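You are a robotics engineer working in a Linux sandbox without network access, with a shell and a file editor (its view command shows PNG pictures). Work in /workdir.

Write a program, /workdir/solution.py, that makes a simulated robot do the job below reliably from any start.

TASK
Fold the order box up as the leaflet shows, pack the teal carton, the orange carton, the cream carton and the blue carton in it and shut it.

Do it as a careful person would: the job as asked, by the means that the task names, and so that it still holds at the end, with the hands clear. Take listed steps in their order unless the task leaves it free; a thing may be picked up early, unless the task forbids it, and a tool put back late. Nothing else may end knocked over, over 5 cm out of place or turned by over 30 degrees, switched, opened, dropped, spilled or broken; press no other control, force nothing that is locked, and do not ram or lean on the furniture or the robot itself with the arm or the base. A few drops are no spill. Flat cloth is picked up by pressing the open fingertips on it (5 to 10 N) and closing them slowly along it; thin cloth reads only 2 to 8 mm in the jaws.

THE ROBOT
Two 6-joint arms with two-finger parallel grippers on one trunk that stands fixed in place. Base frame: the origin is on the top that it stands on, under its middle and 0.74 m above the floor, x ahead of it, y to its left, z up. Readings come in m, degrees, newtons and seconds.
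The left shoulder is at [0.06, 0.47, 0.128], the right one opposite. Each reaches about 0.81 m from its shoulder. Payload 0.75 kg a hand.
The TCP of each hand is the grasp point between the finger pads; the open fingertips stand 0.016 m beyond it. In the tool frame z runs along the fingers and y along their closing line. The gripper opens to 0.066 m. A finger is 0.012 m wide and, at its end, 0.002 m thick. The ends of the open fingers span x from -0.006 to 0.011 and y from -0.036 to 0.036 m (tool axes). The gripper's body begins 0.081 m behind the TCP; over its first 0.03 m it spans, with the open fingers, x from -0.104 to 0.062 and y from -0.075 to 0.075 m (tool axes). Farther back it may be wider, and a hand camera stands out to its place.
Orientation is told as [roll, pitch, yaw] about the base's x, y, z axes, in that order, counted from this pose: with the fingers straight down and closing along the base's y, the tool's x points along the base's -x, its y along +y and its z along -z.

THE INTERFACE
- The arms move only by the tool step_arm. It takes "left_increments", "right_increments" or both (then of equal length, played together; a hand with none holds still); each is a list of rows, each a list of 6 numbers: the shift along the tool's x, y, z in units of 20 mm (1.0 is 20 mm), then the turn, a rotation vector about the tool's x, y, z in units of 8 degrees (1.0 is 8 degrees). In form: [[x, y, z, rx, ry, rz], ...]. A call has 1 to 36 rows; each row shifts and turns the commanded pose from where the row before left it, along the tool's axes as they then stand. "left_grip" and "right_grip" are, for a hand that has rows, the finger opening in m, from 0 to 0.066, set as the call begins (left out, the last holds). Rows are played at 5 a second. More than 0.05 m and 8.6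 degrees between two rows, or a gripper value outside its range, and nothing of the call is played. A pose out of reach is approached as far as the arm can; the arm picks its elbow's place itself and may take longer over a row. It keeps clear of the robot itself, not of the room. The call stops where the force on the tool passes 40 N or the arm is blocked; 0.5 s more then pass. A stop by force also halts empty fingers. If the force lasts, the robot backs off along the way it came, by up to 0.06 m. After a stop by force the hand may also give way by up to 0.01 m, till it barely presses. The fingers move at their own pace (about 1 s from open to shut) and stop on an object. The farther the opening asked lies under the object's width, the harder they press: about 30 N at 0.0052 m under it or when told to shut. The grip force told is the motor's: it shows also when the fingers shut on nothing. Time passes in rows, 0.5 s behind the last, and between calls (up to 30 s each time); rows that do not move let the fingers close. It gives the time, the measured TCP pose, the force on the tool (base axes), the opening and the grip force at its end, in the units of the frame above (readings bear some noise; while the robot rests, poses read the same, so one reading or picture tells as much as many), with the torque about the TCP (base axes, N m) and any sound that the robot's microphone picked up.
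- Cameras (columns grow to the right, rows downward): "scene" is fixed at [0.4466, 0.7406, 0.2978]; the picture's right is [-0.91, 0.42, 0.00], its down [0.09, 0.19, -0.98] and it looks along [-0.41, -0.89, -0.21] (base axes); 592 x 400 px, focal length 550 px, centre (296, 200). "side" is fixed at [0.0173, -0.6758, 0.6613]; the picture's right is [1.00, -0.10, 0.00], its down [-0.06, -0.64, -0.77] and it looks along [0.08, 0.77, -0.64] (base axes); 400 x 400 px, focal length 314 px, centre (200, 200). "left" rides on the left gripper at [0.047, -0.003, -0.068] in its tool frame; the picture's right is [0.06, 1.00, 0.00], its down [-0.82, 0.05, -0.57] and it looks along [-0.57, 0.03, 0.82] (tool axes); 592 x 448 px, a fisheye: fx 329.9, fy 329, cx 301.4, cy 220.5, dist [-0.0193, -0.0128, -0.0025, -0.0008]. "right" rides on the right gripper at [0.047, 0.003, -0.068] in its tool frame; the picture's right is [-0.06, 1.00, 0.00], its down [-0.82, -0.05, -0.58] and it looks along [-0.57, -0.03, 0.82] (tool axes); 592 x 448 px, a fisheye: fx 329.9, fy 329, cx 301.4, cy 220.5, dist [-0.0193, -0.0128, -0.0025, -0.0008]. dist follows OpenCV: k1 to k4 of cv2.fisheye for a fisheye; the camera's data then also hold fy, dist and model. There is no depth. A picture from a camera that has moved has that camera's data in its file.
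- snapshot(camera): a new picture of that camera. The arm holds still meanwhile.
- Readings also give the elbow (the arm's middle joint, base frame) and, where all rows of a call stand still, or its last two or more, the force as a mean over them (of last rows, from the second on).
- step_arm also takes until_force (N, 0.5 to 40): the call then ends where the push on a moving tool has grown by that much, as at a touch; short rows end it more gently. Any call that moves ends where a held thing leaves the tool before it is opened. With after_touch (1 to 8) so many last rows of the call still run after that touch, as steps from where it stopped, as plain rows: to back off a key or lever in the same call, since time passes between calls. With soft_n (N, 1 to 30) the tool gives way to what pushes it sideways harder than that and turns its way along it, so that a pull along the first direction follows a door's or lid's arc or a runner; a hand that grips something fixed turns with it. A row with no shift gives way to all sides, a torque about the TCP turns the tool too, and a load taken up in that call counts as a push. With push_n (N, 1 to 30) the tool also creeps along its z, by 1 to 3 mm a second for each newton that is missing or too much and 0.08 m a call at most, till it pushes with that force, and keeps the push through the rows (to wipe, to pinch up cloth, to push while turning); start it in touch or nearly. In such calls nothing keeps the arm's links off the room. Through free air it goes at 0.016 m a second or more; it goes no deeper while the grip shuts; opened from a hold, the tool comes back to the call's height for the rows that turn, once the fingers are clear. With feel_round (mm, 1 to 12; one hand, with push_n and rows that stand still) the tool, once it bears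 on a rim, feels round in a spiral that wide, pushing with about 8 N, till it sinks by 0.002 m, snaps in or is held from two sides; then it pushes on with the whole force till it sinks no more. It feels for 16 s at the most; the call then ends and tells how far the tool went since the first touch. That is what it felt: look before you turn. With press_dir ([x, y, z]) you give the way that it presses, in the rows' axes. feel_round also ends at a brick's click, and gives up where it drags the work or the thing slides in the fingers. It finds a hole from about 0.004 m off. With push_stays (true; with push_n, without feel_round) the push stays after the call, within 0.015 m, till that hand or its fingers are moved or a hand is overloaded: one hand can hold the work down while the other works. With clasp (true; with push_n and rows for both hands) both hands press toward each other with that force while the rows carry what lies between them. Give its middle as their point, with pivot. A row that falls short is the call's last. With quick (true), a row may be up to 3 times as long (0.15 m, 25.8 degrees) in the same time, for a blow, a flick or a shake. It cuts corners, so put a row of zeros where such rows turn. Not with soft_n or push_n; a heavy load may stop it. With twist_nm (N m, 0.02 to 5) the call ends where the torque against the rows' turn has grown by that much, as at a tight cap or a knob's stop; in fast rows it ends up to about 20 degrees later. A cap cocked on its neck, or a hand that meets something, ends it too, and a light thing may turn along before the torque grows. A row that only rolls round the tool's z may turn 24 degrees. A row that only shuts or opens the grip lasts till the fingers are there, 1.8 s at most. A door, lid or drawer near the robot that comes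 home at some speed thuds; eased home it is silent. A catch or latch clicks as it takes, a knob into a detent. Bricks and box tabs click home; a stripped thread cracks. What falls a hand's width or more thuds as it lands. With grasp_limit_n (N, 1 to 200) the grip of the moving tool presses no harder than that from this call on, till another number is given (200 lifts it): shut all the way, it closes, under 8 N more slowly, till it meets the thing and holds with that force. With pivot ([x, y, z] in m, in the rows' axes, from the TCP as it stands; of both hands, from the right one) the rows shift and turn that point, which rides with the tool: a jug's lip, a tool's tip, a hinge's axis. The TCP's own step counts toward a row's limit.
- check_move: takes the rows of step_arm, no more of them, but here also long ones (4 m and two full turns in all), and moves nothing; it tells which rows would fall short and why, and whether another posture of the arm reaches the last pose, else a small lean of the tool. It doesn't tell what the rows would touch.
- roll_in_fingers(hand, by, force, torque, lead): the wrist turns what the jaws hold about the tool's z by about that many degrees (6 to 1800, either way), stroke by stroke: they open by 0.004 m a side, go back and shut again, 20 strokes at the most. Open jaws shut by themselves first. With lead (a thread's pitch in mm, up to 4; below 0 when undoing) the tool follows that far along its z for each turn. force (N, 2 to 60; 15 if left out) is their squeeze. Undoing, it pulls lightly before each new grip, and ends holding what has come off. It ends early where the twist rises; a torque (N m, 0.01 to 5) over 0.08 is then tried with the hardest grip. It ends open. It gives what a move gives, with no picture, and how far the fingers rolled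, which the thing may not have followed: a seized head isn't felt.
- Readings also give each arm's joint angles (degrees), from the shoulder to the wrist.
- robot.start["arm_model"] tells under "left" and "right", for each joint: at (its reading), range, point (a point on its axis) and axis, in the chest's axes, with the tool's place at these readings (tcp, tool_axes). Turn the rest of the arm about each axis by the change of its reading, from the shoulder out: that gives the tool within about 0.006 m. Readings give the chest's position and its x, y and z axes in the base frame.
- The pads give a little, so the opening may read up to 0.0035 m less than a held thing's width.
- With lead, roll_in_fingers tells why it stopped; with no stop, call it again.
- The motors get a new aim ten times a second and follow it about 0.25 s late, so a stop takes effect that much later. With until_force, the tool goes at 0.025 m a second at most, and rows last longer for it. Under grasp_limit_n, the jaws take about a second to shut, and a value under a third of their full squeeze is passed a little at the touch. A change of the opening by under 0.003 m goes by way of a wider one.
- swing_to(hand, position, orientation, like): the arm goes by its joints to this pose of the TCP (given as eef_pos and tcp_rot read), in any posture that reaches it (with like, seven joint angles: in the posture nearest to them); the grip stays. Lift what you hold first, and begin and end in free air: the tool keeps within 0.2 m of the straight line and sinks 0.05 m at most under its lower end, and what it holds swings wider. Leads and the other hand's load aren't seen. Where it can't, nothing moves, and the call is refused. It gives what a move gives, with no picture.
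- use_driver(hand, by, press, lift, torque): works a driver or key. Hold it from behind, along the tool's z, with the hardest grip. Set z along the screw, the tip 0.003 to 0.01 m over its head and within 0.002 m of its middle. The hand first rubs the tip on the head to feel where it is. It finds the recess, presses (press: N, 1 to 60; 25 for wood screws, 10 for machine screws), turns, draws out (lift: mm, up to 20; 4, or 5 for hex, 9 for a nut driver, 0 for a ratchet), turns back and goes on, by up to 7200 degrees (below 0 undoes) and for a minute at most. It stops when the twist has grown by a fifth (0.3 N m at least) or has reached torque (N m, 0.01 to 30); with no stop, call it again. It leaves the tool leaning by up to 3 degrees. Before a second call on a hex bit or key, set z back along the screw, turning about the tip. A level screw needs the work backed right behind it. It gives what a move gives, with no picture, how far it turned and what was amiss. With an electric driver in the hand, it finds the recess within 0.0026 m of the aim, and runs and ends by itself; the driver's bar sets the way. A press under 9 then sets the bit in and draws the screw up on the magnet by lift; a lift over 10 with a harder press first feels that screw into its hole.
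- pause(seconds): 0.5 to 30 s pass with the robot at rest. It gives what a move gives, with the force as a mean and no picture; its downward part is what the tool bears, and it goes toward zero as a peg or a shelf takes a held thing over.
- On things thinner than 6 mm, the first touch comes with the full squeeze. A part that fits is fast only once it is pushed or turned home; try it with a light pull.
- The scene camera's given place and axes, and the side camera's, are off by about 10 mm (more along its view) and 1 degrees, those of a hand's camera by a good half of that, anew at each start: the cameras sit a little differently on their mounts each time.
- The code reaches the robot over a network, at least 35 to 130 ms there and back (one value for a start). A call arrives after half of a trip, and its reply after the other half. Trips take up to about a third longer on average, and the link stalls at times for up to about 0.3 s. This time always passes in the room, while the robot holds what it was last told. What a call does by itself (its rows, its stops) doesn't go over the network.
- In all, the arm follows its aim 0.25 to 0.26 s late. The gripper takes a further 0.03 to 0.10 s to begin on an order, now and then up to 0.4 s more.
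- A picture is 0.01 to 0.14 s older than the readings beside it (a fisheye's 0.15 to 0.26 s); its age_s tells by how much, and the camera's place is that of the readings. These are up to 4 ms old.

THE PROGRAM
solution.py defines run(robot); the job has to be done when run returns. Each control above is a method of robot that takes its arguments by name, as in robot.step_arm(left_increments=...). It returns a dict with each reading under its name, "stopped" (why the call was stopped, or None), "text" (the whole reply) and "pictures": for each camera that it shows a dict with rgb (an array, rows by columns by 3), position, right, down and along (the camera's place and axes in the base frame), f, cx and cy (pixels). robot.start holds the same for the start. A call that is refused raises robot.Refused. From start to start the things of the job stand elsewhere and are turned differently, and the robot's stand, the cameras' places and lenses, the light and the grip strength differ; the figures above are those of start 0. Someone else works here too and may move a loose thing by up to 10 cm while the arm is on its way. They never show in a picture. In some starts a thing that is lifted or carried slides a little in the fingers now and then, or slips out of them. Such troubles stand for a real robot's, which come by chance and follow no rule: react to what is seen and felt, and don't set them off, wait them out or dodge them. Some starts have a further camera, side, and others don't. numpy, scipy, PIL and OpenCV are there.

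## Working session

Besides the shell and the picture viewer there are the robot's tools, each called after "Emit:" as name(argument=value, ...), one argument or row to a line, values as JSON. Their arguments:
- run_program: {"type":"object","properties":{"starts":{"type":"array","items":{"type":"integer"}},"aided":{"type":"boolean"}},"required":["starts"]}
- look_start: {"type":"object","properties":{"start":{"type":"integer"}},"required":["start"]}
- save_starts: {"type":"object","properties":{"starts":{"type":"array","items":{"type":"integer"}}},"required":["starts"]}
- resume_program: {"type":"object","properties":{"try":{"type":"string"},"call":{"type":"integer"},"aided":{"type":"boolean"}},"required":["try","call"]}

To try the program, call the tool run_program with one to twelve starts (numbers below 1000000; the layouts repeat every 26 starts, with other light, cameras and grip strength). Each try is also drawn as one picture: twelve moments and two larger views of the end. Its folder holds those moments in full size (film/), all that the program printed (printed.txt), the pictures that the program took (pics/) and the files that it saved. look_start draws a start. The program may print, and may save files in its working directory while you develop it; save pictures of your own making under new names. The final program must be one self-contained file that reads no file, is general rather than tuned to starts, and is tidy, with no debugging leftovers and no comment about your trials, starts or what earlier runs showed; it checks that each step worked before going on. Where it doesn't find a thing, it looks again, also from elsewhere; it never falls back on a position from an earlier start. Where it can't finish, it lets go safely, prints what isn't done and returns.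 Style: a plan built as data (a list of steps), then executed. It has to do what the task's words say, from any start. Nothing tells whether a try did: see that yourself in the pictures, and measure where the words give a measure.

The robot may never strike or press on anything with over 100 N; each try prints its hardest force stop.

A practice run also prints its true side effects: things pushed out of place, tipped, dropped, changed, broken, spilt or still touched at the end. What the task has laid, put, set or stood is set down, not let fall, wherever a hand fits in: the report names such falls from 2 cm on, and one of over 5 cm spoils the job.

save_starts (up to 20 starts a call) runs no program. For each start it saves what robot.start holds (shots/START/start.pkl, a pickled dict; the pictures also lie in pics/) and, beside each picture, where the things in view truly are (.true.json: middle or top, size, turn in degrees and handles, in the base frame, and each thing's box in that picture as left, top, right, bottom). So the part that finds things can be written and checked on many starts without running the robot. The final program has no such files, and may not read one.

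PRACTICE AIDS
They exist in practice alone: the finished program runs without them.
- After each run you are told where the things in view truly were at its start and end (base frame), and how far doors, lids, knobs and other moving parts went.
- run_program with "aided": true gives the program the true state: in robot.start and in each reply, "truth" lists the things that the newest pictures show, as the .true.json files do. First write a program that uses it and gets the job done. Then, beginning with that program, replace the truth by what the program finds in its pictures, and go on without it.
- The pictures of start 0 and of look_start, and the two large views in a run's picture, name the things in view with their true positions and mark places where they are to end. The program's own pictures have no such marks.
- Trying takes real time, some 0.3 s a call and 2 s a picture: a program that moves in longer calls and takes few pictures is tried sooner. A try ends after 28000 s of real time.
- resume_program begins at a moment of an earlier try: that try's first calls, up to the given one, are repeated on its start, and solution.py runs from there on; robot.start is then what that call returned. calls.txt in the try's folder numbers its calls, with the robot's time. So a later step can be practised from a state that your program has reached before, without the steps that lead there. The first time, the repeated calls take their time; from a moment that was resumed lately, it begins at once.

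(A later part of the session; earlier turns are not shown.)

```bash
cd /workdir; cat dev/p9_job.py
```

```text
# ---------------------------------------------------------------- the job

class Job(Eyes):
    """The steps of the job."""

    def go_over(self, reach):
        """Brings a hand to where its reach begins and makes sure that the box is still there."""
        self.travel(reach.arm, self.box @ reach.poses[0], reach.q[0], np.vstack(reach.points))
        expected = self.box
        self.glance(reach.arm)
        if np.any(np.greater(expected.gap(self.box), (0.014, 6))):
            raise Moved("the box is not where it was")

    def hold_down(self, reach, newtons):
        """Presses the shut fingers on the box; returns their pose."""
        self.go_over(reach)
        if reach.arm.width > 0.03:
            self.move({reach.arm: reach.poses[:1] * 2}, grip={reach.arm: 0.0})
        height = self.land(reach.arm, reach.poses[1:2], grip={reach.arm: 0.0})
        if height > 0.007:
            raise Trouble("the holding hand has come down on something else")
        pose = reach.poses[1].shifted(UP * height).pressing(newtons)
        self.move({reach.arm: [pose]})
        self.holder = reach.arm
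        return pose

    def clamp(self, reach):
        """Grips a side."""
        arm, pose = reach.arm, reach.poses[1]
        self.go_over(reach)
        self.move({arm: [reach.poses[0]] * 2 + [pose.shifted(UP * 0.002)]}, grip={arm: 0.03}, pace=0.012)
        self.move({arm: [pose.shifted(UP * 0.002)] * 5}, grip={arm: 0.0})
        self.holder = arm

    def bring(self, chart):
        """Moves the box till the hands can get at it for a task; returns their reaches."""
        for count in range(14):
            cell, room = cell_of(self.box), chart.task.room_at(self.arms, self.box, self.room)
            route = [] if cramp_cost(room) + chart.later[cell] <= chart.moving[cell] + chart.effort * MOVE_COST else chart.route(self.box)
            if route and np.all(np.less(self.box.gap(route[-1]), np.multiply((0.003, 1.2), count + 1))):  # as near as it gets
                if room <= TIGHT:
                    chart.avoid(route[-1], 0)
                    continue
                route = []
            place = route[-1] if route else self.box
            try:
                reaches = self.choose(chart.task, place)
            except Trouble:
                print('   no room at', place.p * 1e3, place.yaw)
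                chart.avoid(place, 0)
                continue
            if not route:
                return reaches
            self.shift(route)
        raise Trouble("there is no place with room for the hands")

    def shift(self, route):
        """Takes the box along stations, as far as one hold on it reaches."""
        print('   shift',np.round(self.box.p[:2]*1e3),round(self.box.yaw),'->',np.round(route[-1].p[:2]*1e3),round(route[-1].yaw),len(route))
        way = [self.box] + route
        for _ in range(2):
            way[1:-1] = [a.toward(c, 0.5).toward(b, 0.34) for a, b, c in zip(way, way[1:], way[2:])]
        motions = [self.box.inv() @ place for place in way[1:]]
        while True:
            try:
                work, *helps = self.choose(moving_task(self.angles, motions[::-2][::-1]))
                break
            except Trouble:
                if len(motions) == 1:
                    raise
                motions = motions[:len(motions) * 2 // 3]
        if helps:
            self.slide([work, *helps], motions)
        else:
            self.clamp(work)
            self.move({work.arm: [motion @ work.poses[1].shifted(UP * 0.002) for motion in motions]}, pace=0.018, swing=7)
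        self.box = self.box @ motions[-1]
        self.let_go()
        self.look(self.arms if helps else [work.arm])

    def slide(self, reaches, motions):
        """Both hands press on the flat blank and take it along; the one that has farther to go presses harder."""
        ways = [motions[-1] @ reach.poses[1].p - reach.poses[1].p for reach in reaches]
        lengths = np.linalg.norm(ways, axis=1)
        paths = {}
        for reach, way, length in zip(reaches, ways, lengths):
            pose = self.hold_down(reach, 5 + 7 * length / lengths.max())
            pull = 9 * way / max(length, 0.01) * length / lengths.max()
            paths[reach.arm] = [Pose((motion @ pose).p, (motion @ pose).R, pose.push + pull) for motion in motions]
        self.move(paths, pace=0.012, swing=4)
        self.lift(reaches[0].arm)

    def rear_tip(self, work):
        """Where the rear fingertip is, in the crease frame."""
        return (self.box @ work.frame).inv() @ (work.arm.tip @ [0, -np.sign(work.spin) * work.arm.width / 2, 0])

    def prise(self, work, lifting=6.0, squeeze=11.5):
        """Presses a finger pad against a flat panel's edge and lifts it by friction, till the crease gives.

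        The jaws, closing with a limited force, keep the pad pressed on however the arms give way."""
        arm, length, rise = work.arm, work.length, min(0.58 * work.length, 0.036)

        def at(x, z, push=(0, 0)):
            return prising(work.frame, work.spin, x - length, z, push).shifted(UP * table)

        table = 0.0
        self.land(arm, [at(-0.005, 0.001)], grip={arm: PRISE_WIDTH})
        table, push = self.rear_tip(work)[2], 1.2 * squeeze
        self.move({arm: [at(-0.005 * (1 - k), 0, (push * k, -3 - 0.3 * push * k)) for k in (0.33, 0.67, 1)]})
        o = f'prise z0={table*1e3:.1f} g{arm.squeeze}'
        for _ in range(3):
            if arm.squeeze > 0.45 * squeeze or push > 21:
                break
            push += min(7, 2.6 * (0.55 * squeeze - arm.squeeze))
            self.move({arm: [at(0, 0, (push, -3 - 0.25 * push))]}); o += f' g{arm.squeeze}'
        o += f' N{push:.0f} at{(self.rear_tip(work)+[length,0,0])*1e3} z{((self.box @ work.frame).inv() @ arm.tip).R[:,2]}'
        arc = [at(length - np.sqrt(length ** 2 - z ** 2), z, (push, lifting * min(1, z / 0.008) - push * z / length))
               for z in np.linspace(0, rise, 9)[1:]]
        self.move({arm: [self.box.inv() @ arm.goal] * 4 + arc}, pace=0.008, wait=2, grip={arm: 0.0}, grasp_limit_n=squeeze)
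        o += f' -> g{arm.squeeze} w{arm.width*1e3:.0f} at{self.rear_tip(work)*1e3} {self.rig.robot.ang()}'
        self.move({arm: [at(0, rise), at(-0.003, 0.06), work.poses[0]]}, pace=0.015, grip={arm: min(arm.width + 0.005, OPEN)}, grasp_limit_n=200)
        print(o)

    def prise_up(self, name, work, hold, **style):
        self.hold_down(hold, 23)
        self.go_over(work)
        for _ in range(4):
            if edge_height(name, self.angles) < 0.0045:
                self.prise(work, **style)
                self.glance(work.arm, [name] if "side" in name else ["front", "top", "inner"])
        if edge_height(name, self.angles) < 0.0045:
            raise Trouble(f"the {name} does not come up")

    @staticmethod
    def scooping(work, x, z, push=(0, 0)):
        return work.frame @ rear_finger(x, z, work.lean, work.spin, SCOOP_WIDTH, push, work.skew)

    def scoop(self, work, onward, clear=0.005):
        """Gets the rear finger under a prised panel and goes on through places of the crease frame."""
        length, clear = work.length, clear + abs(work.skew) / 12000
        table = self.land(work.arm, [self.scooping(work, -length - 0.012, 0.035), self.scooping(work, -length - clear, 0.0015)],
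                          grip={work.arm: SCOOP_WIDTH}, swing=7.7)
        report(self.rig, f'land {table*1e3:.1f}', self.box, [work.arm])
        under = [(x - length, z + max(table, -0.0015)) for x, z in ((-0.004, 0.003), (-0.001, 0.004), (0.002, 0.005), (0.005, 0.006))]
        self.move({work.arm: [self.scooping(work, *place) for place in under + onward]}, pace=0.012)
        report(self.rig, 'top', self.box)

    def carry_over(self, work, top, seconds, inset, first):
        """Folds a panel far past upright and holds it there, so that it springs back to about upright."""
        arm, length = work.arm, work.length

        def place(angle, newtons=4.5):
            radius = length - np.interp(angle, [20, 55, 120, 145], [inset, 0.011, 0.011, 0.008])
            return *on_arc(angle, radius, np.interp(angle, [10, 50], [0.005, 0.002])), arc_force(angle, 0, newtons)

        first([place(angle) for angle in np.linspace(0.85 / length, top - 12, 16)])
        for angle, newtons in ((top - 6, 5), (top, 6), (top, 10), (top, 15), (top, 20)):
            x, _, z = self.rear_tip(work)
            print('   over', newtons, np.degrees(np.arctan2(z - CARD / 2, -x)) + 6, np.hypot(x, z), arm.force, self.rig.robot.ang())
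            if np.degrees(np.arctan2(z - CARD / 2, -x)) + 6 > top - 3:
                break
            if np.linalg.norm(arm.force) > 27:
                self.rig.pause(2)
            self.move({arm: [self.scooping(work, *place(angle, newtons))]}, wait=2)
        self.rig.pause(seconds)
        report(self.rig, 'held', self.box)
        back = [place(angle, 0) for angle in np.linspace(top, 60, 7)]
        self.move({arm: [self.scooping(work, *place) for place in back + [(-length, 0.045), (-length, 0.08)]]})

    def fold_side(self, work, hold, name, top, seconds):
        self.prise_up(name, work, hold)
        self.carry_over(work, top, seconds, 0.006, lambda places: self.scoop(work, places))

    def fold_flap(self, work, hold, name, top, seconds):
        """Lets the lid hover till a finger is under the flap's edge, then presses it down on the table."""
        self.go_over(hold)
        pose = hold.poses[1]
        pose = pose.shifted(UP * self.land(hold.arm, [pose], grip={hold.arm: 0.0}))
        report(self.rig, 'lid down', self.box, [hold.arm])
        self.move({hold.arm: [pose.shifted(UP * 0.012)]})
        self.holder, self.angles["floor"] = hold.arm, self.angles["back"]
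        self.go_over(work)
        self.scoop(work, [(0.011 - work.length, 0.006)], clear=0.01)

        def led(x, z, push, lift, more):
            """The arm is soft: where it lags, it is led higher and pushes harder."""
            return self.scooping(work, x, z + lift, np.add(push, (more, 0)))

        def first(places):
            self.move({hold.arm: [pose.shifted(UP * 0.006).pressing(4), pose.pressing(12), pose.pressing(22)],
                       work.arm: [self.scooping(work, *places[0])]}, wait=1)
            report(self.rig, 'pressed', self.box)
            lift, more, done = 0.0, 0.0, 1
            for _ in range(10):
                self.move({work.arm: [led(*place, lift, more) for place in places[done:done + 2]]}, pace=0.012)
                behind, below = np.subtract(places[done + 1][:2], self.rear_tip(work)[::2])
                report(self.rig, f'first {lift*1e3:.0f},{more:.0f},{behind*1e3:.0f}', self.box)
                lift, more = np.clip(lift + 0.8 * (below - 0.001), 0, 0.009), np.clip(more + 900 * (behind - 0.002), 0, 10)
                done += 2 * (behind < 0.005)
                if done > 11:
                    break
            fading = np.linspace(0.7, 0, len(places) - done)
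            self.move({work.arm: [led(*place, lift * k, more * k) for place, k in zip(places[done:], fading)]}, pace=0.012)

        self.carry_over(work, top, seconds, 0.011, first)

    def fold_ear(self, work, hold, name, top):
        arm, side = work.arm, PANELS[name][0]
        self.hold_down(hold, 14)
        self.go_over(work)

        def at(angle, upright=88.0):
            return astride(**work.grip, angles={name: angle, side: upright})

        start = max(self.angles[name], 0)
        first = Pose(at(self.angles[name], self.angles[side]).p, at(start, self.angles[side]).R)
        self.move({arm: [first.shifted(UP * 0.03), first.shifted(UP * 0.03), first]}, grip={arm: 0.04}, pace=0.01)
        self.move({arm: [first] * 2 + [at(angle) for angle in np.linspace(start, top, 23)]}, grip={arm: 0.001}, pace=0.008, swing=7.7)
        report(self.rig, 'ear', self.box)
        self.rig.pause(2)
        self.move({arm: [at(angle) for angle in np.linspace(top, 86, 12)[1:]]}, swing=7.7)
        self.move({arm: [at(86), at(86), at(86).shifted(UP * 0.045)]}, grip={arm: 0.025}, pace=0.015)

    def bend_front(self, work, hold):
        """Bends the inner wall over, pressed on the table so that the narrow top panel stays flat, and lifts the front wall by it."""
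        arm = work.arm

        def fork(front, bend, push=(0, 0)):
            pose = inner_wall_fork(work.spin, front, bend)
            return Pose(pose.p, pose.R, (0, *push))

        self.prise_up("inner", work, hold, lifting=4.0)
        self.scoop(work, [(-0.089, 0.014, (0, 2)), (-0.081, 0.026, (1, 2)), (-0.076, 0.029, (2, 2)), (-0.061, 0.013, (3, 0))])
        self.move({arm: [fork(5, 45)]}, grip={arm: 0.001}, pace=0.007, wait=2)
        report(self.rig, 'fork', self.box)
        self.move({arm: [fork(0, bend, (0, -15)) for bend in np.linspace(52, 90, 6)]}, swing=7.7)
        report(self.rig, 'half', self.box)
        self.move({arm: [fork(0, bend, (0, -15)) for bend in np.linspace(90, work.bend, 7)[1:]]}, swing=7.7)
        report(self.rig, 'bent', self.box)
        self.rig.pause(4)
        self.move({arm: [fork(front, 112 - front, arc_force(front, 0, 5)) for front in (3, 12, 25, 45, 60)]}, pace=0.008, wait=2)
        report(self.rig, 'lifted', self.box)
        last = fork(28, 62)
        self.move({arm: [fork(44, 58), last]}, swing=7.7)
        self.move({arm: [last, last, last.shifted(-0.06 * last.R[:, 2])]}, grip={arm: 0.04}, pace=0.015)

    def roll_front(self, work, hold, press):
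        """Pushes the front wall up, rolls the inner wall over and holds it there while the other hand presses it home."""
        arm, clicks = work.arm, self.rig.clicks
        self.hold_down(hold, 20)
        self.go_over(work)
        found = max(self.angles["front"], 18)
        stages = [(found, 0.064, 0.006), (found, 0.04, 0.005)] + [
            (angle, 0.039 + angle / 18000, 0.002, 5) for angle in np.linspace(found, 90, 9)[1:]]
        path = [lifting_front(work.u, work.spin, *stage) for stage in stages]
        self.move({arm: [path[0].shifted(UP * 0.04)] * 2 + path[:2]}, grip={arm: OPEN}, pace=0.012)
        report(self.rig, 'under', self.box, [arm])
        self.move({arm: path[2:]}, pace=0.012)
        report(self.rig, 'up', self.box, [arm])
        sink, opening = 0.0, OPEN
        for height, lean, width in ROLL:
            pose = rolling(work.u, work.spin, height, lean, width)
            self.move({arm: [pose.shifted(-UP * sink)]}, grip={arm: width} if width < opening else {}, pace=0.007)
            report(self.rig, f'roll {height, lean, width}', self.box, [arm])
            if arm.squeeze > np.interp(lean, [10, 25, 50], [40, 9, 3.5]) or arm.width > width + 0.01:
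                raise Trouble("the fingers have caught the inner wall's edge")
            deeper = 0.7 * (arm.tip.p[2] - pose.p[2] - 0.003) if arm.force[2] < 22 else -0.004
            sink, opening = np.clip(sink + deeper, 0, 0.016), width
        home = pose.shifted([0, -0.0682 - pose.p[1], 0]).pressing(0)
        self.move({arm: [home.shifted(-UP * sink).pressing(6)] * 4}, grip={arm: 0.0})
        report(self.rig, 'home', self.box)
        for newtons in (-12, 8, -16, 8, -20, 4, -24, 0, -27, 0, -27):
            if arm.width > 0.0105:
                self.move({arm: [home.pressing(newtons)] * 2 + [home]})
                report(self.rig, f'wiggle {newtons}', self.box)
        if not 0.006 < arm.width < 0.012:
            raise Trouble("the inner wall does not come up to the ears")
        self.move({arm: [home]}, grip={arm: 0.0}, grasp_limit_n=16)
        self.angles.update({"front": 90, "top": 60, "inner": 120, "left side": 90, "right side": 90})
        self.let_go()
        self.holder = arm
        self.press_home(press, home, clicks)

    def press_home(self, press, home, clicks):
        """Presses on the rolled wall till its tabs click, while the holding hand eases its pinch to let the inner wall slide."""
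        arm = self.holder
        self.travel(press.arm, self.box @ press.poses[0], press.q[0])
        self.glance(press.arm, ["top", "inner"])
        landed = press.poses[1].shifted(UP * (self.land(press.arm, press.poses[1:]) - 0.002))
        top, low = landed, home.shifted(UP * -0.002).pressing(6)
        report(self.rig, 'landed', self.box)
        self.move({press.arm: [top.pressing(27)], arm: [low]}, wait=1)
        report(self.rig, 'press', self.box)
        for limit in (10, 6):
            self.move({arm: [low] * 3}, grip={arm: 0.0}, grasp_limit_n=limit)
            report(self.rig, f'limit {limit}', self.box)
        if arm.squeeze > 10 and self.rig.clicks == clicks:
            self.move({arm: [low] * 5}, grip={arm: 0.008}, grasp_limit_n=16)
            report(self.rig, 'limit x', self.box)
        for aside in (-0.0025, 0.002, -0.0045, 0):
            if self.rig.clicks == clicks:
                above, top = top.shifted(UP * 0.004), landed.shifted([0, aside, 0])
                self.move({press.arm: [above, top.shifted(UP * 0.004), top.shifted(UP * -0.0015).pressing(29)]}, wait=3)
                report(self.rig, 'press', self.box)
        self.move({arm: [home] * 8, press.arm: [top.shifted(UP * -0.0015).pressing(29)]}, grip={arm: 0.055}, grasp_limit_n=200)
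        report(self.rig, 'open', self.box)
        self.rig.pause(4)
        self.move({press.arm: [top, top.shifted(UP * 0.06)], arm: [home, home.shifted(UP * 0.07)]})
        self.holder = None

    def crease_back(self, work, hold, top):
        """Tips the box against the held back wall; once it stands again, the back wall and the lid slope up."""
        arm, rest = work.arm, 0.6 * (top - 14)
        self.hold_down(hold, 20)
        self.go_over(work)
        self.clamp(work)
        self.holder, grip = hold.arm, work.poses[1].shifted(UP * 0.002)
        for angles in (np.linspace(0, 18, 5)[1:], np.linspace(18, top, 4)[1:]):
            self.move({arm: [(tipping(angle) @ grip).pressing(-3) for angle in angles]}, pace=0.012)
            report(self.rig, 'tip', self.box)
        self.rig.pause(2)
        last = tipping(rest) @ grip
        self.move({arm: [tipping((top + rest) / 2) @ grip, last]}, pace=0.012)
        report(self.rig, 'back', self.box)
        self.move({arm: [last] * 3 + [last.shifted(-0.05 * last.R[:, 2])]}, grip={arm: 0.03}, pace=0.015, grasp_limit_n=200)

    def raise_lid(self, work, hold):
        arm = work.arm
        self.hold_down(hold, 16)
        self.go_over(work)
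        arc = [lid_push(*stage, *work.style) for a, b in zip(RAISING, RAISING[1:]) for stage in np.linspace(a, b, 4, endpoint=False)]
        self.move({arm: work.poses[:1] * 3 + arc + work.poses[-1:]}, grip={arm: OPEN}, pace=0.018)
        report(self.rig, 'raised', self.box)
        self.rig.pause(3)
        last = lid_push(62, 0, *work.style)
        self.move({arm: arc[:5:-1] + [last, last.shifted(-0.06 * last.R[:, 2])]}, pace=0.025)

    def pack(self, _, name, **__):
        expected = self.find_carton(name)
        work, = self.choose(carton_task(self.angles, name, {other: self.box.inv() @ pose for other, pose in self.cartons.items()}))
        arm, above = work.arm, self.box @ work.poses[0]
        self.travel(arm, above, work.q[0], np.vstack(work.points))
        self.open_wide(arm)
        carton = self.find_carton(name, arm)
        if np.any(np.greater(expected.gap(carton), (0.012, 10))):
            raise Moved(f"the {name} carton is not where it was")
        if arm.goal.gap(above)[0] > 0.01:
            self.travel(arm, above, work.q[0], np.vstack(work.points))
        self.taking = carton @ work.held
        self.rig.move({arm: [self.taking.shifted(UP * 0.04), self.taking]}, grip={arm: work.opening}, pace=0.015)
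        report(self.rig, 'down', self.box, [arm])
        del self.cartons[name]
        if arm.tip.p[2] > self.taking.p[2] + 0.006:
            raise Moved(f"the fingers have come down on something at the {name} carton")
        self.rig.move({arm: [self.taking] * 5}, grip={arm: 0.0}, grasp_limit_n=18)
        report(self.rig, 'grip', self.box, [arm])
        if abs(arm.width + 0.001 - CARTONS[name][1]) > 0.005:
            raise Moved(f"the fingers have missed the {name} carton")
        corners = np.array(list(itertools.product(np.linspace(-0.5, 0.5, 4), (-0.5, 0, 0.5), (0, 1)))) * CARTONS[name]
        arm.load = (self.taking.inv() @ carton) @ corners
        setting = work.poses[3] @ Pose(-(arm.tip.inv() @ self.taking.p) * [1, 0, 1])
        self.lift(arm, 0.06)
        self.travel(arm, self.box @ work.poses[2], work.q[2], np.vstack(work.points))
        self.glance(arm)
        inward = [0, -0.3 * PLACES[name].p[1], 0]
        self.move({arm: [setting.shifted(UP * z + inward) for z in (0.065, 0.028)] + [setting.shifted(UP * 0.026)]}, pace=0.015, wait=1)
        self.put_down(arm, (self.box @ setting).shifted((arm.goal.p - arm.tip.p) * [0.7, 0.7, 0]))
        self.cartons[name] = self.box @ PLACES[name]
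        self.find_carton(name, arm)

    def put_down(self, arm, pose):
        self.rig.move({arm: [pose.shifted(UP * z) for z in (0.016, 0.008, 0.003, -0.001)]}, pace=0.015)
        report(self.rig, 'set', self.box, [arm])
        arm.load = arm.load[:0]
        self.rig.move({arm: [pose] * 3 + [pose.shifted(UP * z) for z in (0.02, 0.07)]},
                      grip={arm: min(arm.width + 0.008, OPEN)}, grasp_limit_n=200, pace=0.015)

    def shut(self, work, stop):
        """Pushes the lid over, tucks its flap in with the flank of the other hand, and presses it down till it is level."""
        arm, off = work.arm, dict.fromkeys(self.arms, 0.0)

        def lid(angle, newtons=4):
            return closing(90, angle, *work.style).pressing(newtons).shifted(UP * off[arm])

        def tuck(v, z, overhang, newtons=0):
            return tucking(v, z, overhang, *stop.style, newtons).shifted(UP * off[stop.arm])

        def lower(angle, stride, most):
            """Presses the lid down to an angle, unless the hand's lag shows that something is in the way."""
            height, pose = closing(90, angle, *work.style).p[2], self.box.inv() @ arm.goal
            while arm.tip.p[2] > height and arm.tip.p[2] - arm.goal.p[2] < most:
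                pose = pose.shifted(-np.clip(arm.tip.p[2] - height, 0.0015, stride) * UP)
                self.move({arm: [pose]}, wait=1)
                report(self.rig, f'push {(arm.tip.p[2] - height)*1e3:.1f}', self.box)
            return arm.tip.p[2] < height + 0.001

        self.go_over(stop)
        self.move({stop.arm: [stop.poses[1].shifted([0, -0.012, 0.012]), stop.poses[1]]}, grip={stop.arm: 0.0}, pace=0.012)
        self.holder = stop.arm
        self.travel(arm, self.box @ work.poses[0], work.q[0], np.vstack(work.points))
        bent = max(self.angles["lid"] - 9, 0)
        rising = [closing(back, bent, *work.style) for back in np.linspace(self.angles["back"] - 14, 90, 7)]
        self.move({arm: [work.poses[1], *rising]}, grip={arm: 0.0}, pace=0.015)
        report(self.rig, 'push', self.box)
        self.move({arm: [lid(angle, angle / 14) for angle in np.linspace(bent, 56, 6)[1:]]}, pace=0.012)
        report(self.rig, 'push', self.box)
        self.move({stop.arm: [tuck(*TUCKING[0]).shifted(UP * 0.008), tuck(*TUCKING[0])]})
        off = {each: each.goal.p[2] - each.tip.p[2] for each in off}
        report(self.rig, 'ready', self.box)
        self.move({arm: [lid(64)], stop.arm: [tuck(*TUCKING[0])]}, pace=0.008)
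        report(self.rig, 'ready', self.box)
        self.move({stop.arm: [tuck(*TUCKING[1], 1), tuck(*TUCKING[2], 3)]}, pace=0.008)
        report(self.rig, 'tuck', self.box)
        v, z, overhang = TUCKING[-1]
        for deeper in (0, 0.0025, 0.005):
            self.move({arm: [lid(64)], stop.arm: [tuck(v + deeper, z, overhang, 4)]}, pace=0.008, wait=1)
            report(self.rig, 'tuck', self.box)
            self.move({arm: [lid(69, 6), lid(75, 7)]}, pace=0.005, wait=1)
            report(self.rig, 'tuck', self.box)
            if lower(78, 0.004, 0.009):
                break
        else:
            raise Trouble("the flap does not go in")
        self.move({arm: [lid(80, 5)], stop.arm: [tuck(v - 0.04, z + 0.004, overhang)]}, pace=0.008)
        report(self.rig, 'out', self.box)
        self.move({arm: [lid(86, 5)]}, pace=0.005, wait=1)
        report(self.rig, 'push', self.box)
        lower(90, 0.003, 0.005)
        self.rig.pause(3)
        self.move({arm: [lid(90, 0).shifted(UP * 0.015), lid(90, 0).shifted([0, 0.06, 0.09])], stop.arm: [stop.poses[0]]})
        self.holder = None

    def recover(self, step):
        """Takes the hands off the box, puts a carton back where it was taken, and looks how things stand."""
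        self.holder, self.angles["floor"] = None, 0.0
        stuck = sorted(self.arms, key=lambda arm: arm.goal.push[2], reverse=True)
        for _ in range(2):
            stuck = [arm for arm in stuck if not self.withdraw(arm)]
        if stuck:
            raise Trouble(f"the {stuck[0].name} hand does not come free")
        for arm in self.arms:
            if len(arm.load):
                above = self.taking.shifted(UP * 0.06)
                self.travel(arm, above, arm.joints_along(above)[0])
                self.put_down(arm, self.taking)
        self.look(self.arms, step.result, step.least)

    def is_done(self, step):
        name = step.settings.get("name")
        if name in CARTONS:
            return name in self.cartons and np.all(np.abs(self.box.inv() @ self.cartons[name].p) < [0.08, 0.055, 0.03])
        return all(sum(self.angles[name] for name in names.split(" + ")) >= least for names, least in step.least.items())

    def do(self, step, chart):
        """Does a step and checks it. After a failure it is tried again, then also with the box at another place."""
        failures = 0
        for _ in range(8):
            try:
                getattr(self, step.action)(*self.bring(chart), **step.settings)
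                self.angles.update(step.result, floor=0.0)
                if self.holder:
                    self.let_go()
                if step.result:
                    self.look(self.arms, step.result, step.least)
                failures += 1
            except Trouble as trouble:
                print(f"{step.words}: {trouble}")
                self.recover(step)
                failures += not isinstance(trouble, Moved)
            self.say(step.words)
            if self.is_done(step):
                return
            if failures >= 2 and self.angles["lid"] < 25:
                chart.avoid(self.box, 1)
            if failures >= 5:
                break
        raise Trouble("it does not work")

    def clear_hands(self):
        """Sets down what a hand still holds and takes both away from the box."""
        self.holder = None
        for arm in self.arms:
            with contextlib.suppress(Trouble):
                if len(arm.load):
                    self.put_down(arm, arm.tip.shifted(UP * (0.01 - arm.tip.p[2])))
                self.withdraw(arm)
        for arm in self.arms * 2 if self.room else ():
            with contextlib.suppress(Trouble):
                self.park(arm)
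```

```bash
cd /workdir; cat dev/p9_plan.py; cat dev/p8_eyes.py; sed -n '/^def carton_task/,/^def [a-z]/p' dev/p6_ways.py; cat dev/devlib.py
```

```text
# ---------------------------------------------------------------- the plan

Step = collections.namedtuple("Step", "words task action settings result least")


def make_plan(packer):
    """The steps: their names, how the hands can do them, what they do, the angles that they leave and the least that will do."""
    plan = [Step(f"fold the {side} side up", side_task, "fold_side", dict(name=f"{side} side", top=152, seconds=8),
                 {f"{side} side": 90, f"{side} front ear": -32, f"{side} back ear": -32}, {f"{side} side": 84})
            for side in ("left", "right")]
    plan += [Step(f"turn the {ear} in", ear_task, "fold_ear", dict(name=ear, top=160), {ear: 86}, {ear: 72})
             for ear in ("right front ear", "right back ear", "left back ear", "left front ear")]
    plan += [Step("bend the front wall up", bend_task, "bend_front", {}, roll_state(25, 60), {"front": 15, "top + inner": 45}),
             Step("roll the inner wall into its slots", roll_task, "roll_front", {},
                  {**roll_state(90, 180), "left side": 90, "right side": 90}, {"front": 80, "top + inner": 150}),
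             Step("crease the back wall", tipping_task, "crease_back", dict(top=33), {"back": 11}, {"back": 5})]
    plan += [Step(f"fold the {name} up", flap_task, "fold_flap", dict(name=name, top=top, seconds=seconds), {name: rest}, {name: least})
             for name, top, seconds, rest, least in (("flap", 116, 1, 60, 48), ("left wing", 160, 6, 90, 82), ("right wing", 160, 6, 90, 82))]
    plan += [Step("raise the lid", raising_task, "raise_lid", {}, {"back": 48, "lid": 6}, {"back": 30})]
    plan += [Step(f"pack the {name} carton", packing_task, "pack", dict(name=name, hands=[packer]), {}, {}) for name in CARTONS]
    plan += [Step("shut the lid", shut_task, "shut", {}, {"back": 90, "lid": 90, "flap": 88}, {"front": 80, "back": 80, "back + lid": 175})]
    return plan


def make_charts(plan, angles, arms, room):
    """A chart for each step, worked out from the last one back."""
    befores, charts, later = [], [], np.zeros([len(axis) for axis in STATIONS])
    for step in plan:
        befores.append(angles)
        angles = {**angles, **step.result}
    for step, before in zip(plan[::-1], befores[::-1]):
        same = step.task is packing_task and step is not plan[-2]
        charts.insert(0, charts[0] if same else Chart(step.task(before, **step.settings), before, arms, room, later))
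        later = charts[0].total
    return charts


def run(robot):
    job, plan = Job(robot), None
    try:
        job.survey()
        plan = make_plan(job.packer)
        for step, chart in zip(list(plan), make_charts(plan, job.angles, job.arms, job.room)):
            job.do(step, chart)
            plan.remove(step)
    except Trouble as trouble:
        print(f"Stopped: {trouble}. Not done: {', '.join(step.words for step in plan) if plan else 'the whole job'}.")
    job.clear_hands()


# ---------------------------------------------------------------- the eyes

# Lookouts of the hands: x, y toward the arm's own side, z, heading from straight across, lean and spin.
OVERVIEWS = [(0.2, 0.25, 0.22, 0, 0, 0), (0.27, 0.24, 0.25, -30, 0, 0), (0.19, 0.27, 0.25, 35, 0, 0)]
SIGHTINGS = [(0.22, 0.15, 0.1, 0, 0, 0), (0.24, 0.16, 0.06, 0, 30, 0), (0.23, 0.15, 0.1, 0, 30, 55), (0.19, 0.15, 0.1, 0, 0, -50),
             (0.21, 0.15, 0.1, 0, 30, -70), (0.22, 0.16, 0.12, 0, -10, 40)]


class Eyes(Hands):
    """Finding things and keeping track of them."""

    def views(self, arms):
        """Pictures of hand cameras, taken once the arms have come to rest."""
        self.rig.pause(0.5)
        for arm in arms:
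            if arm is not self.holder:
                arm.learn_trailing()
        return [View(self.rig.picture(arm.name), arm, self.other(arm)) for arm in arms]

    @staticmethod
    def lookout(arm, x, y, z, heading, lean=0, spin=0):
        side = np.sign(arm.shoulder[1])
        return Pose([x, y * side, z], hand_rot((heading - 90) * side, lean, spin * side))

    def survey(self):
        """Finds the flat blank and what stands round it, and learns the arms' errors."""
        for arm in self.arms:
            self.rig.sync(arm)
        for overview in OVERVIEWS:
            self.rig.move({arm: [self.lookout(arm, *overview)] for arm in self.arms}, grip=dict.fromkeys(self.arms, OPEN), pace=0.03)
            views = self.views(self.arms)
            self.box = find_blank(views)
            if self.box and self.learn_errors(views):
                self.find_room(views)
                return
        raise Trouble("the flat order box is not to be seen")

    def learn_errors(self, views):
        """Looks at the blank from many sides; tells whether these sightings agree."""
        sightings, tips = [], {arm: [] for arm in self.arms}

        def add(views):
            for view in views:
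                fit, tip = fit_flat(view, self.box), fingertips_in_camera(view)
                sightings.extend([(view, *fit)] if fit else [])
                tips[view.arm].extend([tip] if tip is not None else [])

        add(views)
        self.box, _ = calibrate(self.arms, sightings, tips, self.box)
        middle = np.clip((self.box @ [0, (0.21 - self.box.p[0]) / self.box.R[0, 1], 0])[1], -0.07, 0.07)
        for sighting in SIGHTINGS:
            try:
                self.rig.move({arm: [self.lookout(arm, *sighting).shifted([0, middle, 0])] for arm in self.arms}, pace=0.03)
                add(self.views(self.arms))
            except Trouble as trouble:
                print('   skipped', trouble)
                for arm in self.arms:
                    self.rig.sync(arm)
        self.box, misses = calibrate(self.arms, sightings, tips, self.box)
        print('   misses', misses, np.array([s[0].share for s in sightings]))
        agreeing = [view.arm for (view, *_), miss in zip(sightings, misses) if miss < 5]
        return all(agreeing.count(arm) >= 5 and tips[arm] for arm in self.arms)

    def find_room(self, views):
        """Finds the tray with the cartons, the table's edge beyond the blank's front and the leaflet beyond its lid."""
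        way, flat = np.sign(self.box.R[0, 1]), list(panel_blocks(self.box, {}).values())
        self.rig.move({arm: [self.lookout(arm, 0.2, 0.23, 0.2, 0), self.lookout(arm, 0.18 + 0.1 * way, 0.23, 0.2, 70 * way)]
                       for arm in self.arms}, pace=0.03)
        ahead = self.views(self.arms)
        leaflet = find_leaflet(ahead, self.box, way)
        self.room = Room([leaflet], (-1, 1))
        for more in itertools.chain([views + ahead], self.overviews()):
            tray = find_thing(TRAY, more, flat)
            if tray:
                break
        else:
            raise Trouble("the tray is not to be seen")
        tray = (tray, np.array([-0.087, -0.102, -CARD]), np.array([0.087, 0.102, 0.021]))
        edge = find_table_edge(views, self.box.p[0], -way, flat + [tray])
        self.room = Room([tray, leaflet], sorted((edge, way)))
        self.packer = "left" if tray[0].p[1] > 0 else "right"
        print('   room', tray[0].p * 1e3, tray[0].yaw, edge)

    def overviews(self, middle=0.0):
        """Views from one pair of lookouts after the other."""
        for overview in OVERVIEWS:
            for arm in sorted(self.arms, key=lambda each: -each.tip.p[2]):
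                with contextlib.suppress(Trouble):
                    tip = self.lookout(arm, *overview).shifted([0, middle, 0])
                    self.travel(arm, tip, arm.joints_along(tip)[0])
                    self.open_wide(arm)
            yield self.views(self.arms)

    def views_of_tray(self):
        """Views from one lookout above the tray after the other, then from farther off."""
        arm = self.rig.arms[self.packer]
        for heading in (0, 45, -45):
            with contextlib.suppress(Trouble):
                tip = self.lookout(arm, 0, 0, 0.12, heading)
                tip = tip.shifted(self.room.tray.p + 0.08 * tip.R[:, 0])
                self.travel(arm, tip, arm.joints_along(tip)[0], tip @ BODY)
                self.open_wide(arm)
                yield self.views([arm])
        yield from self.overviews()

    def open_wide(self, arm):
        """Takes empty fingers out of their camera's view."""
        if arm.width < OPEN - 0.004 and not len(arm.load):
            self.rig.move({arm: [arm.goal] * 3}, grip={arm: OPEN})

    def fit_box(self, views, loose, reach):
        """Fits the box to views. The loose creases may stand anyhow, and the box up to some distance from where it was."""
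        state, floor = box_state(self.box, self.angles), 6 if self.angles["floor"] else 0.2
        spread = np.r_[0.004, 0.004, 1e-5, 1.5, floor, [15 if name in loose else 2 for name in CREASES]]
        free = np.r_[[False] * 5, [name in loose for name in CREASES]]
        low, high = (np.r_[state[:5], [ends.get(name.split()[-1], usual) for name in CREASES]]
                     for ends, usual in (({"ear": -45}, -3), ({"top": 92, "inner": 125}, 100)))

        def draw(random):
            chance, drawn = random.random(len(state)), np.where(free, random.uniform(low, high), state + random.normal(0, 14, len(state)))
            drawn[(chance > np.where(free, 0.55, 0.1)) | (np.arange(len(state)) < 5)] = np.nan
            if chance[0] < (0.7 if reach > 0.02 else 0.25):
                drawn[:4] = state[:4] + random.uniform(-1, 1, 4) * [1, 1, 0, 300] * reach * random.uniform(0.3, 1)
            return drawn

        cartons = [block for name, pose in self.cartons.items() for block in SHAPES[name].blocks([pose])]
        fit = Fit(BOX, views, state, spread, cartons)
        match = fit.search(fit.settle(), draw, int(8 + 25 * min(len(loose), 4) + 3000 * max(reach - 0.015, 0)))
        return fit, match

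    def take_over(self, fit, match):
        x, y, _, yaw, _, *angles = fit.state(match)
        self.box = on_table(x, y, yaw)
        self.angles.update(zip(CREASES, angles))
        if self.angles["front"] > 80 and self.angles["top"] + self.angles["inner"] > 150:
            self.angles.update(roll_state(90, 180))

    def glance(self, arm, loose=()):
        """Looks at the box from where a hand is, for that hand. The holding hand goes on by what it has seen itself."""
        fit, match = self.fit_box(self.views([arm]), loose, 0.012)
        if match.share < 0.9 and match.amount > 10:
            raise Moved("the box does not look as it should")
        self.kept = {} if arm is self.holder else {self.holder: self.kept.get(self.holder, self.box)}
        self.take_over(fit, match)

    def look(self, arms, loose=(), wanted=None):
        """Looks at the box from where the hands are, and from elsewhere if that leaves doubt or does not show the wanted angles."""
        views, wanted, self.kept = [], wanted or {}, {}
        sums = [np.r_[np.zeros(5), [name in names.split(" + ") for name in CREASES]] for names in wanted]
        for count, more in enumerate(itertools.chain([self.views(arms)], self.overviews(np.clip(self.box.p[1], -0.06, 0.06)))):
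            views += more
            fit, match = self.fit_box(views, loose, 0.015)
            if match.share < 1.65:
                fit, match = max((fit, match), self.fit_box(views, loose, 0.05 + 0.06 * count), key=lambda pair: pair[1].score)
            clear = max(fit.doubt(match, np.eye(4)[i]) for i in (0, 1)) < 0.003 and all(fit.doubt(match, each) < 4 for each in sums)
            shown = all(fit.state(match) @ each >= least for each, least in zip(sums, wanted.values()))
            print('   look', count, np.array(match[:3]), clear, shown)
            if clear and (shown or count) and match.share > (1.9 if wanted else 1.7) - 0.22 * count:
                return self.take_over(fit, match)
        raise Trouble("the box is not to be made out")

    def find_carton(self, name, arm=None):
        """Looks for a carton from where a hand is, or else from above the tray, and then also for those that are yet to be packed."""
        expected, views = self.cartons.pop(name, None), []
        others = [*panel_blocks(self.box, self.angles).values()]
        for more in itertools.chain([self.views([arm])] if arm else [], self.views_of_tray()):
            views += more
            pose = find_thing(SHAPES[name], views, others, expected)
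            if pose:
                for other in [] if arm else list(CARTONS)[list(CARTONS).index(name) + 1:]:
                    self.cartons.pop(other, None)
                    if seen := find_thing(SHAPES[other], views, others):
                        self.cartons[other] = seen
                self.cartons[name] = pose
                return pose
        raise Trouble(f"the {name} carton is not to be seen")
def carton_task(angles, name, cartons):
    """A hand takes a carton from where it lies, between whatever is next to it, to its place in the box."""
    blocks = [*panel_blocks(Pose([0, 0, 0]), angles).values()]
    blocks += [block for other, pose in cartons.items() if other != name for block in SHAPES[other].blocks([pose])]
    reaches = []
    for grip, turned, along, spare in itertools.product(GRIPS, (0, 180), (0, 0.012, -0.012), (0.02, 0.01)):
        held, opening = Pose([along, 0, 0]) @ gripping(Pose([0, 0, 0], rot_z(turned)), *grip), CARTONS[name][1] + spare
        taking, setting = cartons[name] @ held, PLACES[name] @ Pose([0, 0, 0], rot_z(turned)) @ held
        gap = min(gaps_to_block(taking @ hand_points(opening), *block).min() for block in blocks)
        if gap > 0.001:
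            poses = [taking.shifted(UP * 0.07), taking.shifted(UP * 0.03), setting.shifted(UP * 0.07), setting]
            cost = grip[1] / 4000 + abs(along) / 2 + (0.02 - spare) / 2 + 3 * max(0.006 - gap, 0)
            reaches.append(Reach(poses, 0.034, cost, held=held, opening=opening))
    if not reaches:
        raise Trouble(f"the fingers do not fit round the {name} carton")
    return Task(angles, (reaches, [{}] * 4, EVERYTHING))


def touching(angles, name, v, R):
import glob,pickle,time,sys,os
for _f in sorted(glob.glob('/workdir/dev/p[0-9]*_*.py')): exec(compile(open(_f).read(),_f,'exec'))
np.set_printoptions(precision=2,suppress=True,linewidth=200)
class Spy:
    """wraps robot: counts calls, keeps truth"""
    def __init__(s,robot,n=0):
        s.robot=robot;s.start=robot.start;s.Refused=robot.Refused;s.n=n;s.truth={};s.take(robot.start);s.last=robot.start
    def take(s,r):
        s.fresh=set()
        for t in r.get('truth') or []: n=t['name'].replace('order box ','');s.truth[n]=t;s.fresh.add(n)
    def __getattr__(s,name):
        def f(**k):
            r=getattr(s.robot,name)(**k);s.n+=1
            if name!='check_move': s.take(r)
            if name not in('snapshot','check_move'): s.last=r
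            x=[l for l in r['text'].split('\n') if not l.startswith(('left_','right_','t:','chest','left joints','right joints','stops so far','taken'))]
            if x and name!='check_move': print('  !!',s.n,x)
            return r
        return f
    def box(s):
        t=s.truth['order box'];return on_table(t['centre'][0],t['centre'][1],t['yaw'])
    def ang(s):
        t=s.truth.get('order box')
        if not t: return ''
        return f"box {t['centre']} {t['yaw']} t{t['tilt']} "+' '.join(''.join(w[0] for w in n.split())+f"={t['now']:.0f}"+('' if n in s.fresh else '?') for n,t in s.truth.items() if abs(t.get('now',0))>.7)
def report(rig,tag,box=None,arms=None):
    o=[]
    for a in arms or rig.arms.values():
        B=(box or Pose([0,0,0])).inv()
        o.append(f"{a.name[0]} at{np.round((B@a.tip.p)*1e3).astype(int)} e{np.round(B.R@(a.tip.p-a.goal.p)*1e3,1)} F{np.round(B.R@a.force).astype(int)} w{a.width*1e3:.1f} g{a.squeeze:.1f}")
    print(rig.robot.n,tag,' | '.join(o),rig.robot.ang())
def dump(rig,extra=None):
    pickle.dump(({n:a.__dict__ for n,a in rig.arms.items()},extra,rig.robot.truth),open(f'state{rig.robot.n}.pkl','wb'));print('STATE',rig.robot.n)
def load(robot,run,n):
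    d,extra,truth=pickle.load(open(glob.glob(f'/workdir/runs/{run}*/state{n}.pkl')[0],'rb'))
    rig=Rig.__new__(Rig);rig.robot=Spy(robot,n);rig.robot.truth={**truth,**rig.robot.truth};rig.arms={};rig.clicks=0
    for k,v in d.items(): a=Arm.__new__(Arm);a.__dict__.update(v);rig.arms[k]=a
    return rig,extra

def room_for(layout,tray=None,leaf=None):
    if layout=='B': t=Pose([.12,-.23,0],rot_z(-90));leaf=Pose([leaf or .46,0,0],rot_y(30));table=(-.07,1)
    else: t=Pose([.135,.195,0],rot_z(90));leaf=Pose([leaf or -.19,0,0],rot_z(180)@rot_y(30));table=(-1,.30)
    if tray: t=on_table(*tray['centre'][:2],tray['yaw'])
    return Room([(t,np.array([-.087,-.102,0]),np.array([.087,.102,.024])),(leaf,np.array([0,-.4,0]),np.array([.2,.4,.33]))],table)
def true_angles(R):
    o={}
    for n,t in R.truth.items():
        k={'front wall':'front','wall top':'top','inner wall':'inner','back wall':'back','lid flap':'flap'}.get(n,n.replace('lid ',''))
        if k in PANELS and 'now' in t and n in R.fresh: o[k]=t['now']
    return o
class Dev(Job):
    pics=True;off=None;step='';tag={}
    def views(s,arms):
        R=s.rig.robot;pic=s.rig.picture;K=[]
        def picture(c): p=pic(c);K.append((p,R.n,dict(R.truth),R.fresh));return p
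        s.rig.picture=picture
        try: V=Job.views(s,arms)
        finally: del s.rig.picture
        for a,(p,n,T,fresh) in zip(arms,K):
            pickle.dump(dict(pic=p,arm=dict(a.__dict__),other=dict(s.other(a).__dict__),box=s.box,angles=dict(s.angles),cartons=dict(s.cartons),truth=T,fresh=fresh,off=s.off,step=s.step,group=K[0][1],**s.tag),open(f'v{n}.pkl','wb'))
        if len(K)>1: R.fresh=K[0][3]|K[1][3]
        return V
    def take_over(s,fit,match):
        Job.take_over(s,fit,match);R=s.rig.robot
        if not R.truth or not s.off: return
        e=(s.off@R.box()).inv()@s.box;T=true_angles(R)
        print(f"   see{R.n} {s.tag.get('kind')} sh{match.share:.2f} am{match.amount:.0f} e({e.p[0]*1e3:.1f},{e.p[1]*1e3:.1f},{e.yaw:.1f})",*(f'{k}:{s.angles[k]:.0f}/{t:.0f}' for k,t in T.items() if not(k in('top','inner') and s.angles['top']==90) and abs(s.angles[k]-t)>(2.5 if k in s.tag.get('loose',()) else 6)))
    def glance(s,arm,loose=()):
        s.tag=dict(kind='glance',loose=list(loose));Job.glance(s,arm,loose)
    def look(s,arms,loose=(),wanted=None):
        s.tag=dict(kind='look',loose=list(loose),wanted=wanted,call=s.rig.robot.n);Job.look(s,arms,loose,wanted)
    def find_room(s,views):
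        R=s.rig.robot;T=R.truth;s.tag={}
        if T: s.off=s.box@R.box().inv();print('   off',s.off.p*1e3,s.off.yaw)
        Job.find_room(s,views)
        if T: print('   tray e',((s.off@on_table(*T['picking tray']['centre'][:2],T['picking tray']['yaw'])).inv()@s.room.tray).p*1e3)
    def do(s,step,chart):
        s.step=step.words
        try: Job.do(s,step,chart)
        finally: s.save()
    def find_carton(s,name,arm=None):
        s.tag=dict(kind='carton',carton=name,expected=s.cartons.get(name));p=Job.find_carton(s,name,arm);t=s.rig.robot.truth.get(name+' carton')
        if t:
            e=(s.off@Pose(np.subtract(t['centre'],[0,0,CARTONS[name][2]/2]),rot_z(t['yaw']))).inv()@p
            print('   carton',name,t['centre'],t['yaw'],t['tilt'],'e',e.p*1e3,round(wrap(e.yaw,180)),'in box',s.box.inv()@p.p*1e3,round(wrap(p.yaw-s.box.yaw)))
        return p
    def choose(s,task,box=None):
        def d(x): p=x.poses[1];return f'{x.arm.name[0]} c{x.cost*1e3:.0f} {np.round(p.p*1e3).astype(int)} z{np.round(p.R[:,2],1)} x{np.round(p.R[:,0],1)} q5 {np.degrees(np.abs(x.q[:,4]).min()):.0f}'
        r=Job.choose(s,task,box)
        if box in(None,s.box): print(f'   use room {r[0].room*1e3:.0f}',' || '.join(d(x) for x in r if x))
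        return r
    def go(s,plan,charts):
        for step,chart in zip(plan,charts): s.do(step,chart)
    def save(s): dump(s.rig,{k:v for k,v in s.__dict__.items() if k not in('rig','arms','room','holder','kept')}|dict(roomspec=(s.room.blocks,s.room.table)))
    def say(s,tag): print('##',s.rig.robot.n,f"t={s.rig.robot.last['t']:.0f} cpu={time.process_time():.0f}",tag,s.rig.robot.ang(),flush=True)
def resume(robot,run,n,cls=None):
    rig,extra=load(robot,run,n);j=(cls or Dev).__new__(cls or Dev);j.rig=rig;j.arms=list(rig.arms.values())
    for a in j.arms: a.shoulder=a.chain(np.zeros(6))[2][1];a.load=np.zeros((0,3))
    j.holder=None;j.cartons={};j.kept={}
    if isinstance(extra,dict):
        j.__dict__.update(extra)
        if 'roomspec' in extra: j.room=Room(*extra['roomspec'])
    else: j.box=extra;j.off=extra@rig.robot.box().inv();j.angles=dict.fromkeys(PANELS,0.)
    return j
def cached_charts(j,key,plan):
    import hashlib
    h=hashlib.md5(''.join(open(f).read() for f in sorted(glob.glob('/workdir/dev/p[56]_*.py'))).encode()+repr([(s.task.__name__,s.settings.get('top'),s.settings.get('place'),s.result) for s in plan]).encode()).hexdigest()[:8]
    f=f'/workdir/tmp/charts_{key}_{h}.pkl'
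    if os.path.exists(f): return pickle.load(open(f,'rb'))
    c=make_charts(plan,dict.fromkeys(PANELS,0.),j.arms,j.room)
    try: pickle.dump(c,open(f,'wb'))
    except OSError: pass
    return c

LOG=[]
_take=Rig.take
def _logged(rig,reply):
    r=_take(rig,reply)
    if isinstance(rig.robot,Spy):
        LOG.append((rig.robot.n,{n:dict(q=a.q.copy(),qc=a.q_command.copy(),way=a.way.copy(),F=a.force,M=reply[n+'_moment'],w=a.width,g=a.squeeze,push=a.goal.push,e=a.tip.p-a.goal.p) for n,a in rig.arms.items()}))
        if len(LOG)%10==0: pickle.dump(LOG,open('log.pkl','wb'))
    return r
Rig.take=_logged

def dev_run(robot,cls=None,stop=None):
    j=(cls or Dev)(Spy(robot))
    try:
        j.survey();j.say('survey');j.save()
        for a in j.arms: print('  ',np.degrees(a.errors[:6]),a.errors[6:9]*1e3,np.degrees(a.errors[9:12]),a.errors[24:]*1e3)
        if stop==0: return
        plan=make_plan(j.packer);charts=make_charts(plan,dict(j.angles),j.arms,j.room)
        itinerary(j,plan,charts)
        j.go(plan[:stop],charts)
    except Trouble as e: print('GAVE UP',e)
    finally: pickle.dump(LOG,open('log.pkl','wb'))
    j.clear_hands();j.rig.pause(5);j.views(j.arms);j.say('END');print(' '*2500+'.')
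def itinerary(j,plan,charts):
    box=j.box;o=[]
    for st,c in zip(plan,charts):
        cell=cell_of(box)
        if c.there[cell]>c.total[cell]:
            r=c.route(box);box=r[-1];o.append(f'\n   ->({box.p[0]*100:.0f},{box.p[1]*100:.0f},{box.yaw:.0f})n{len(r)} toll{max(c.toll[cell_of(b)] for b in r):.0f}/{c.toll[cell]:.0f}')
        o.append(''.join(w[0] for w in st.words.replace('the ','').split())+f':{c.task.room_at(j.arms,box,j.room)*1e3:.0f}')
    print(f'total {charts[0].total[cell_of(j.box)]:.0f}',*o)
def go_on(robot,run,n,first,last=None,cls=None):
    j=resume(robot,run,n,cls);plan=make_plan(j.packer);charts=cached_charts(j,run,plan)
    itinerary(j,plan[first:],charts[first:])
    try: j.go(plan[first:last],charts[first:last])
    except Trouble as e: print('GAVE UP',e)
    finally: pickle.dump(LOG,open('log.pkl','wb'))
    return j
```

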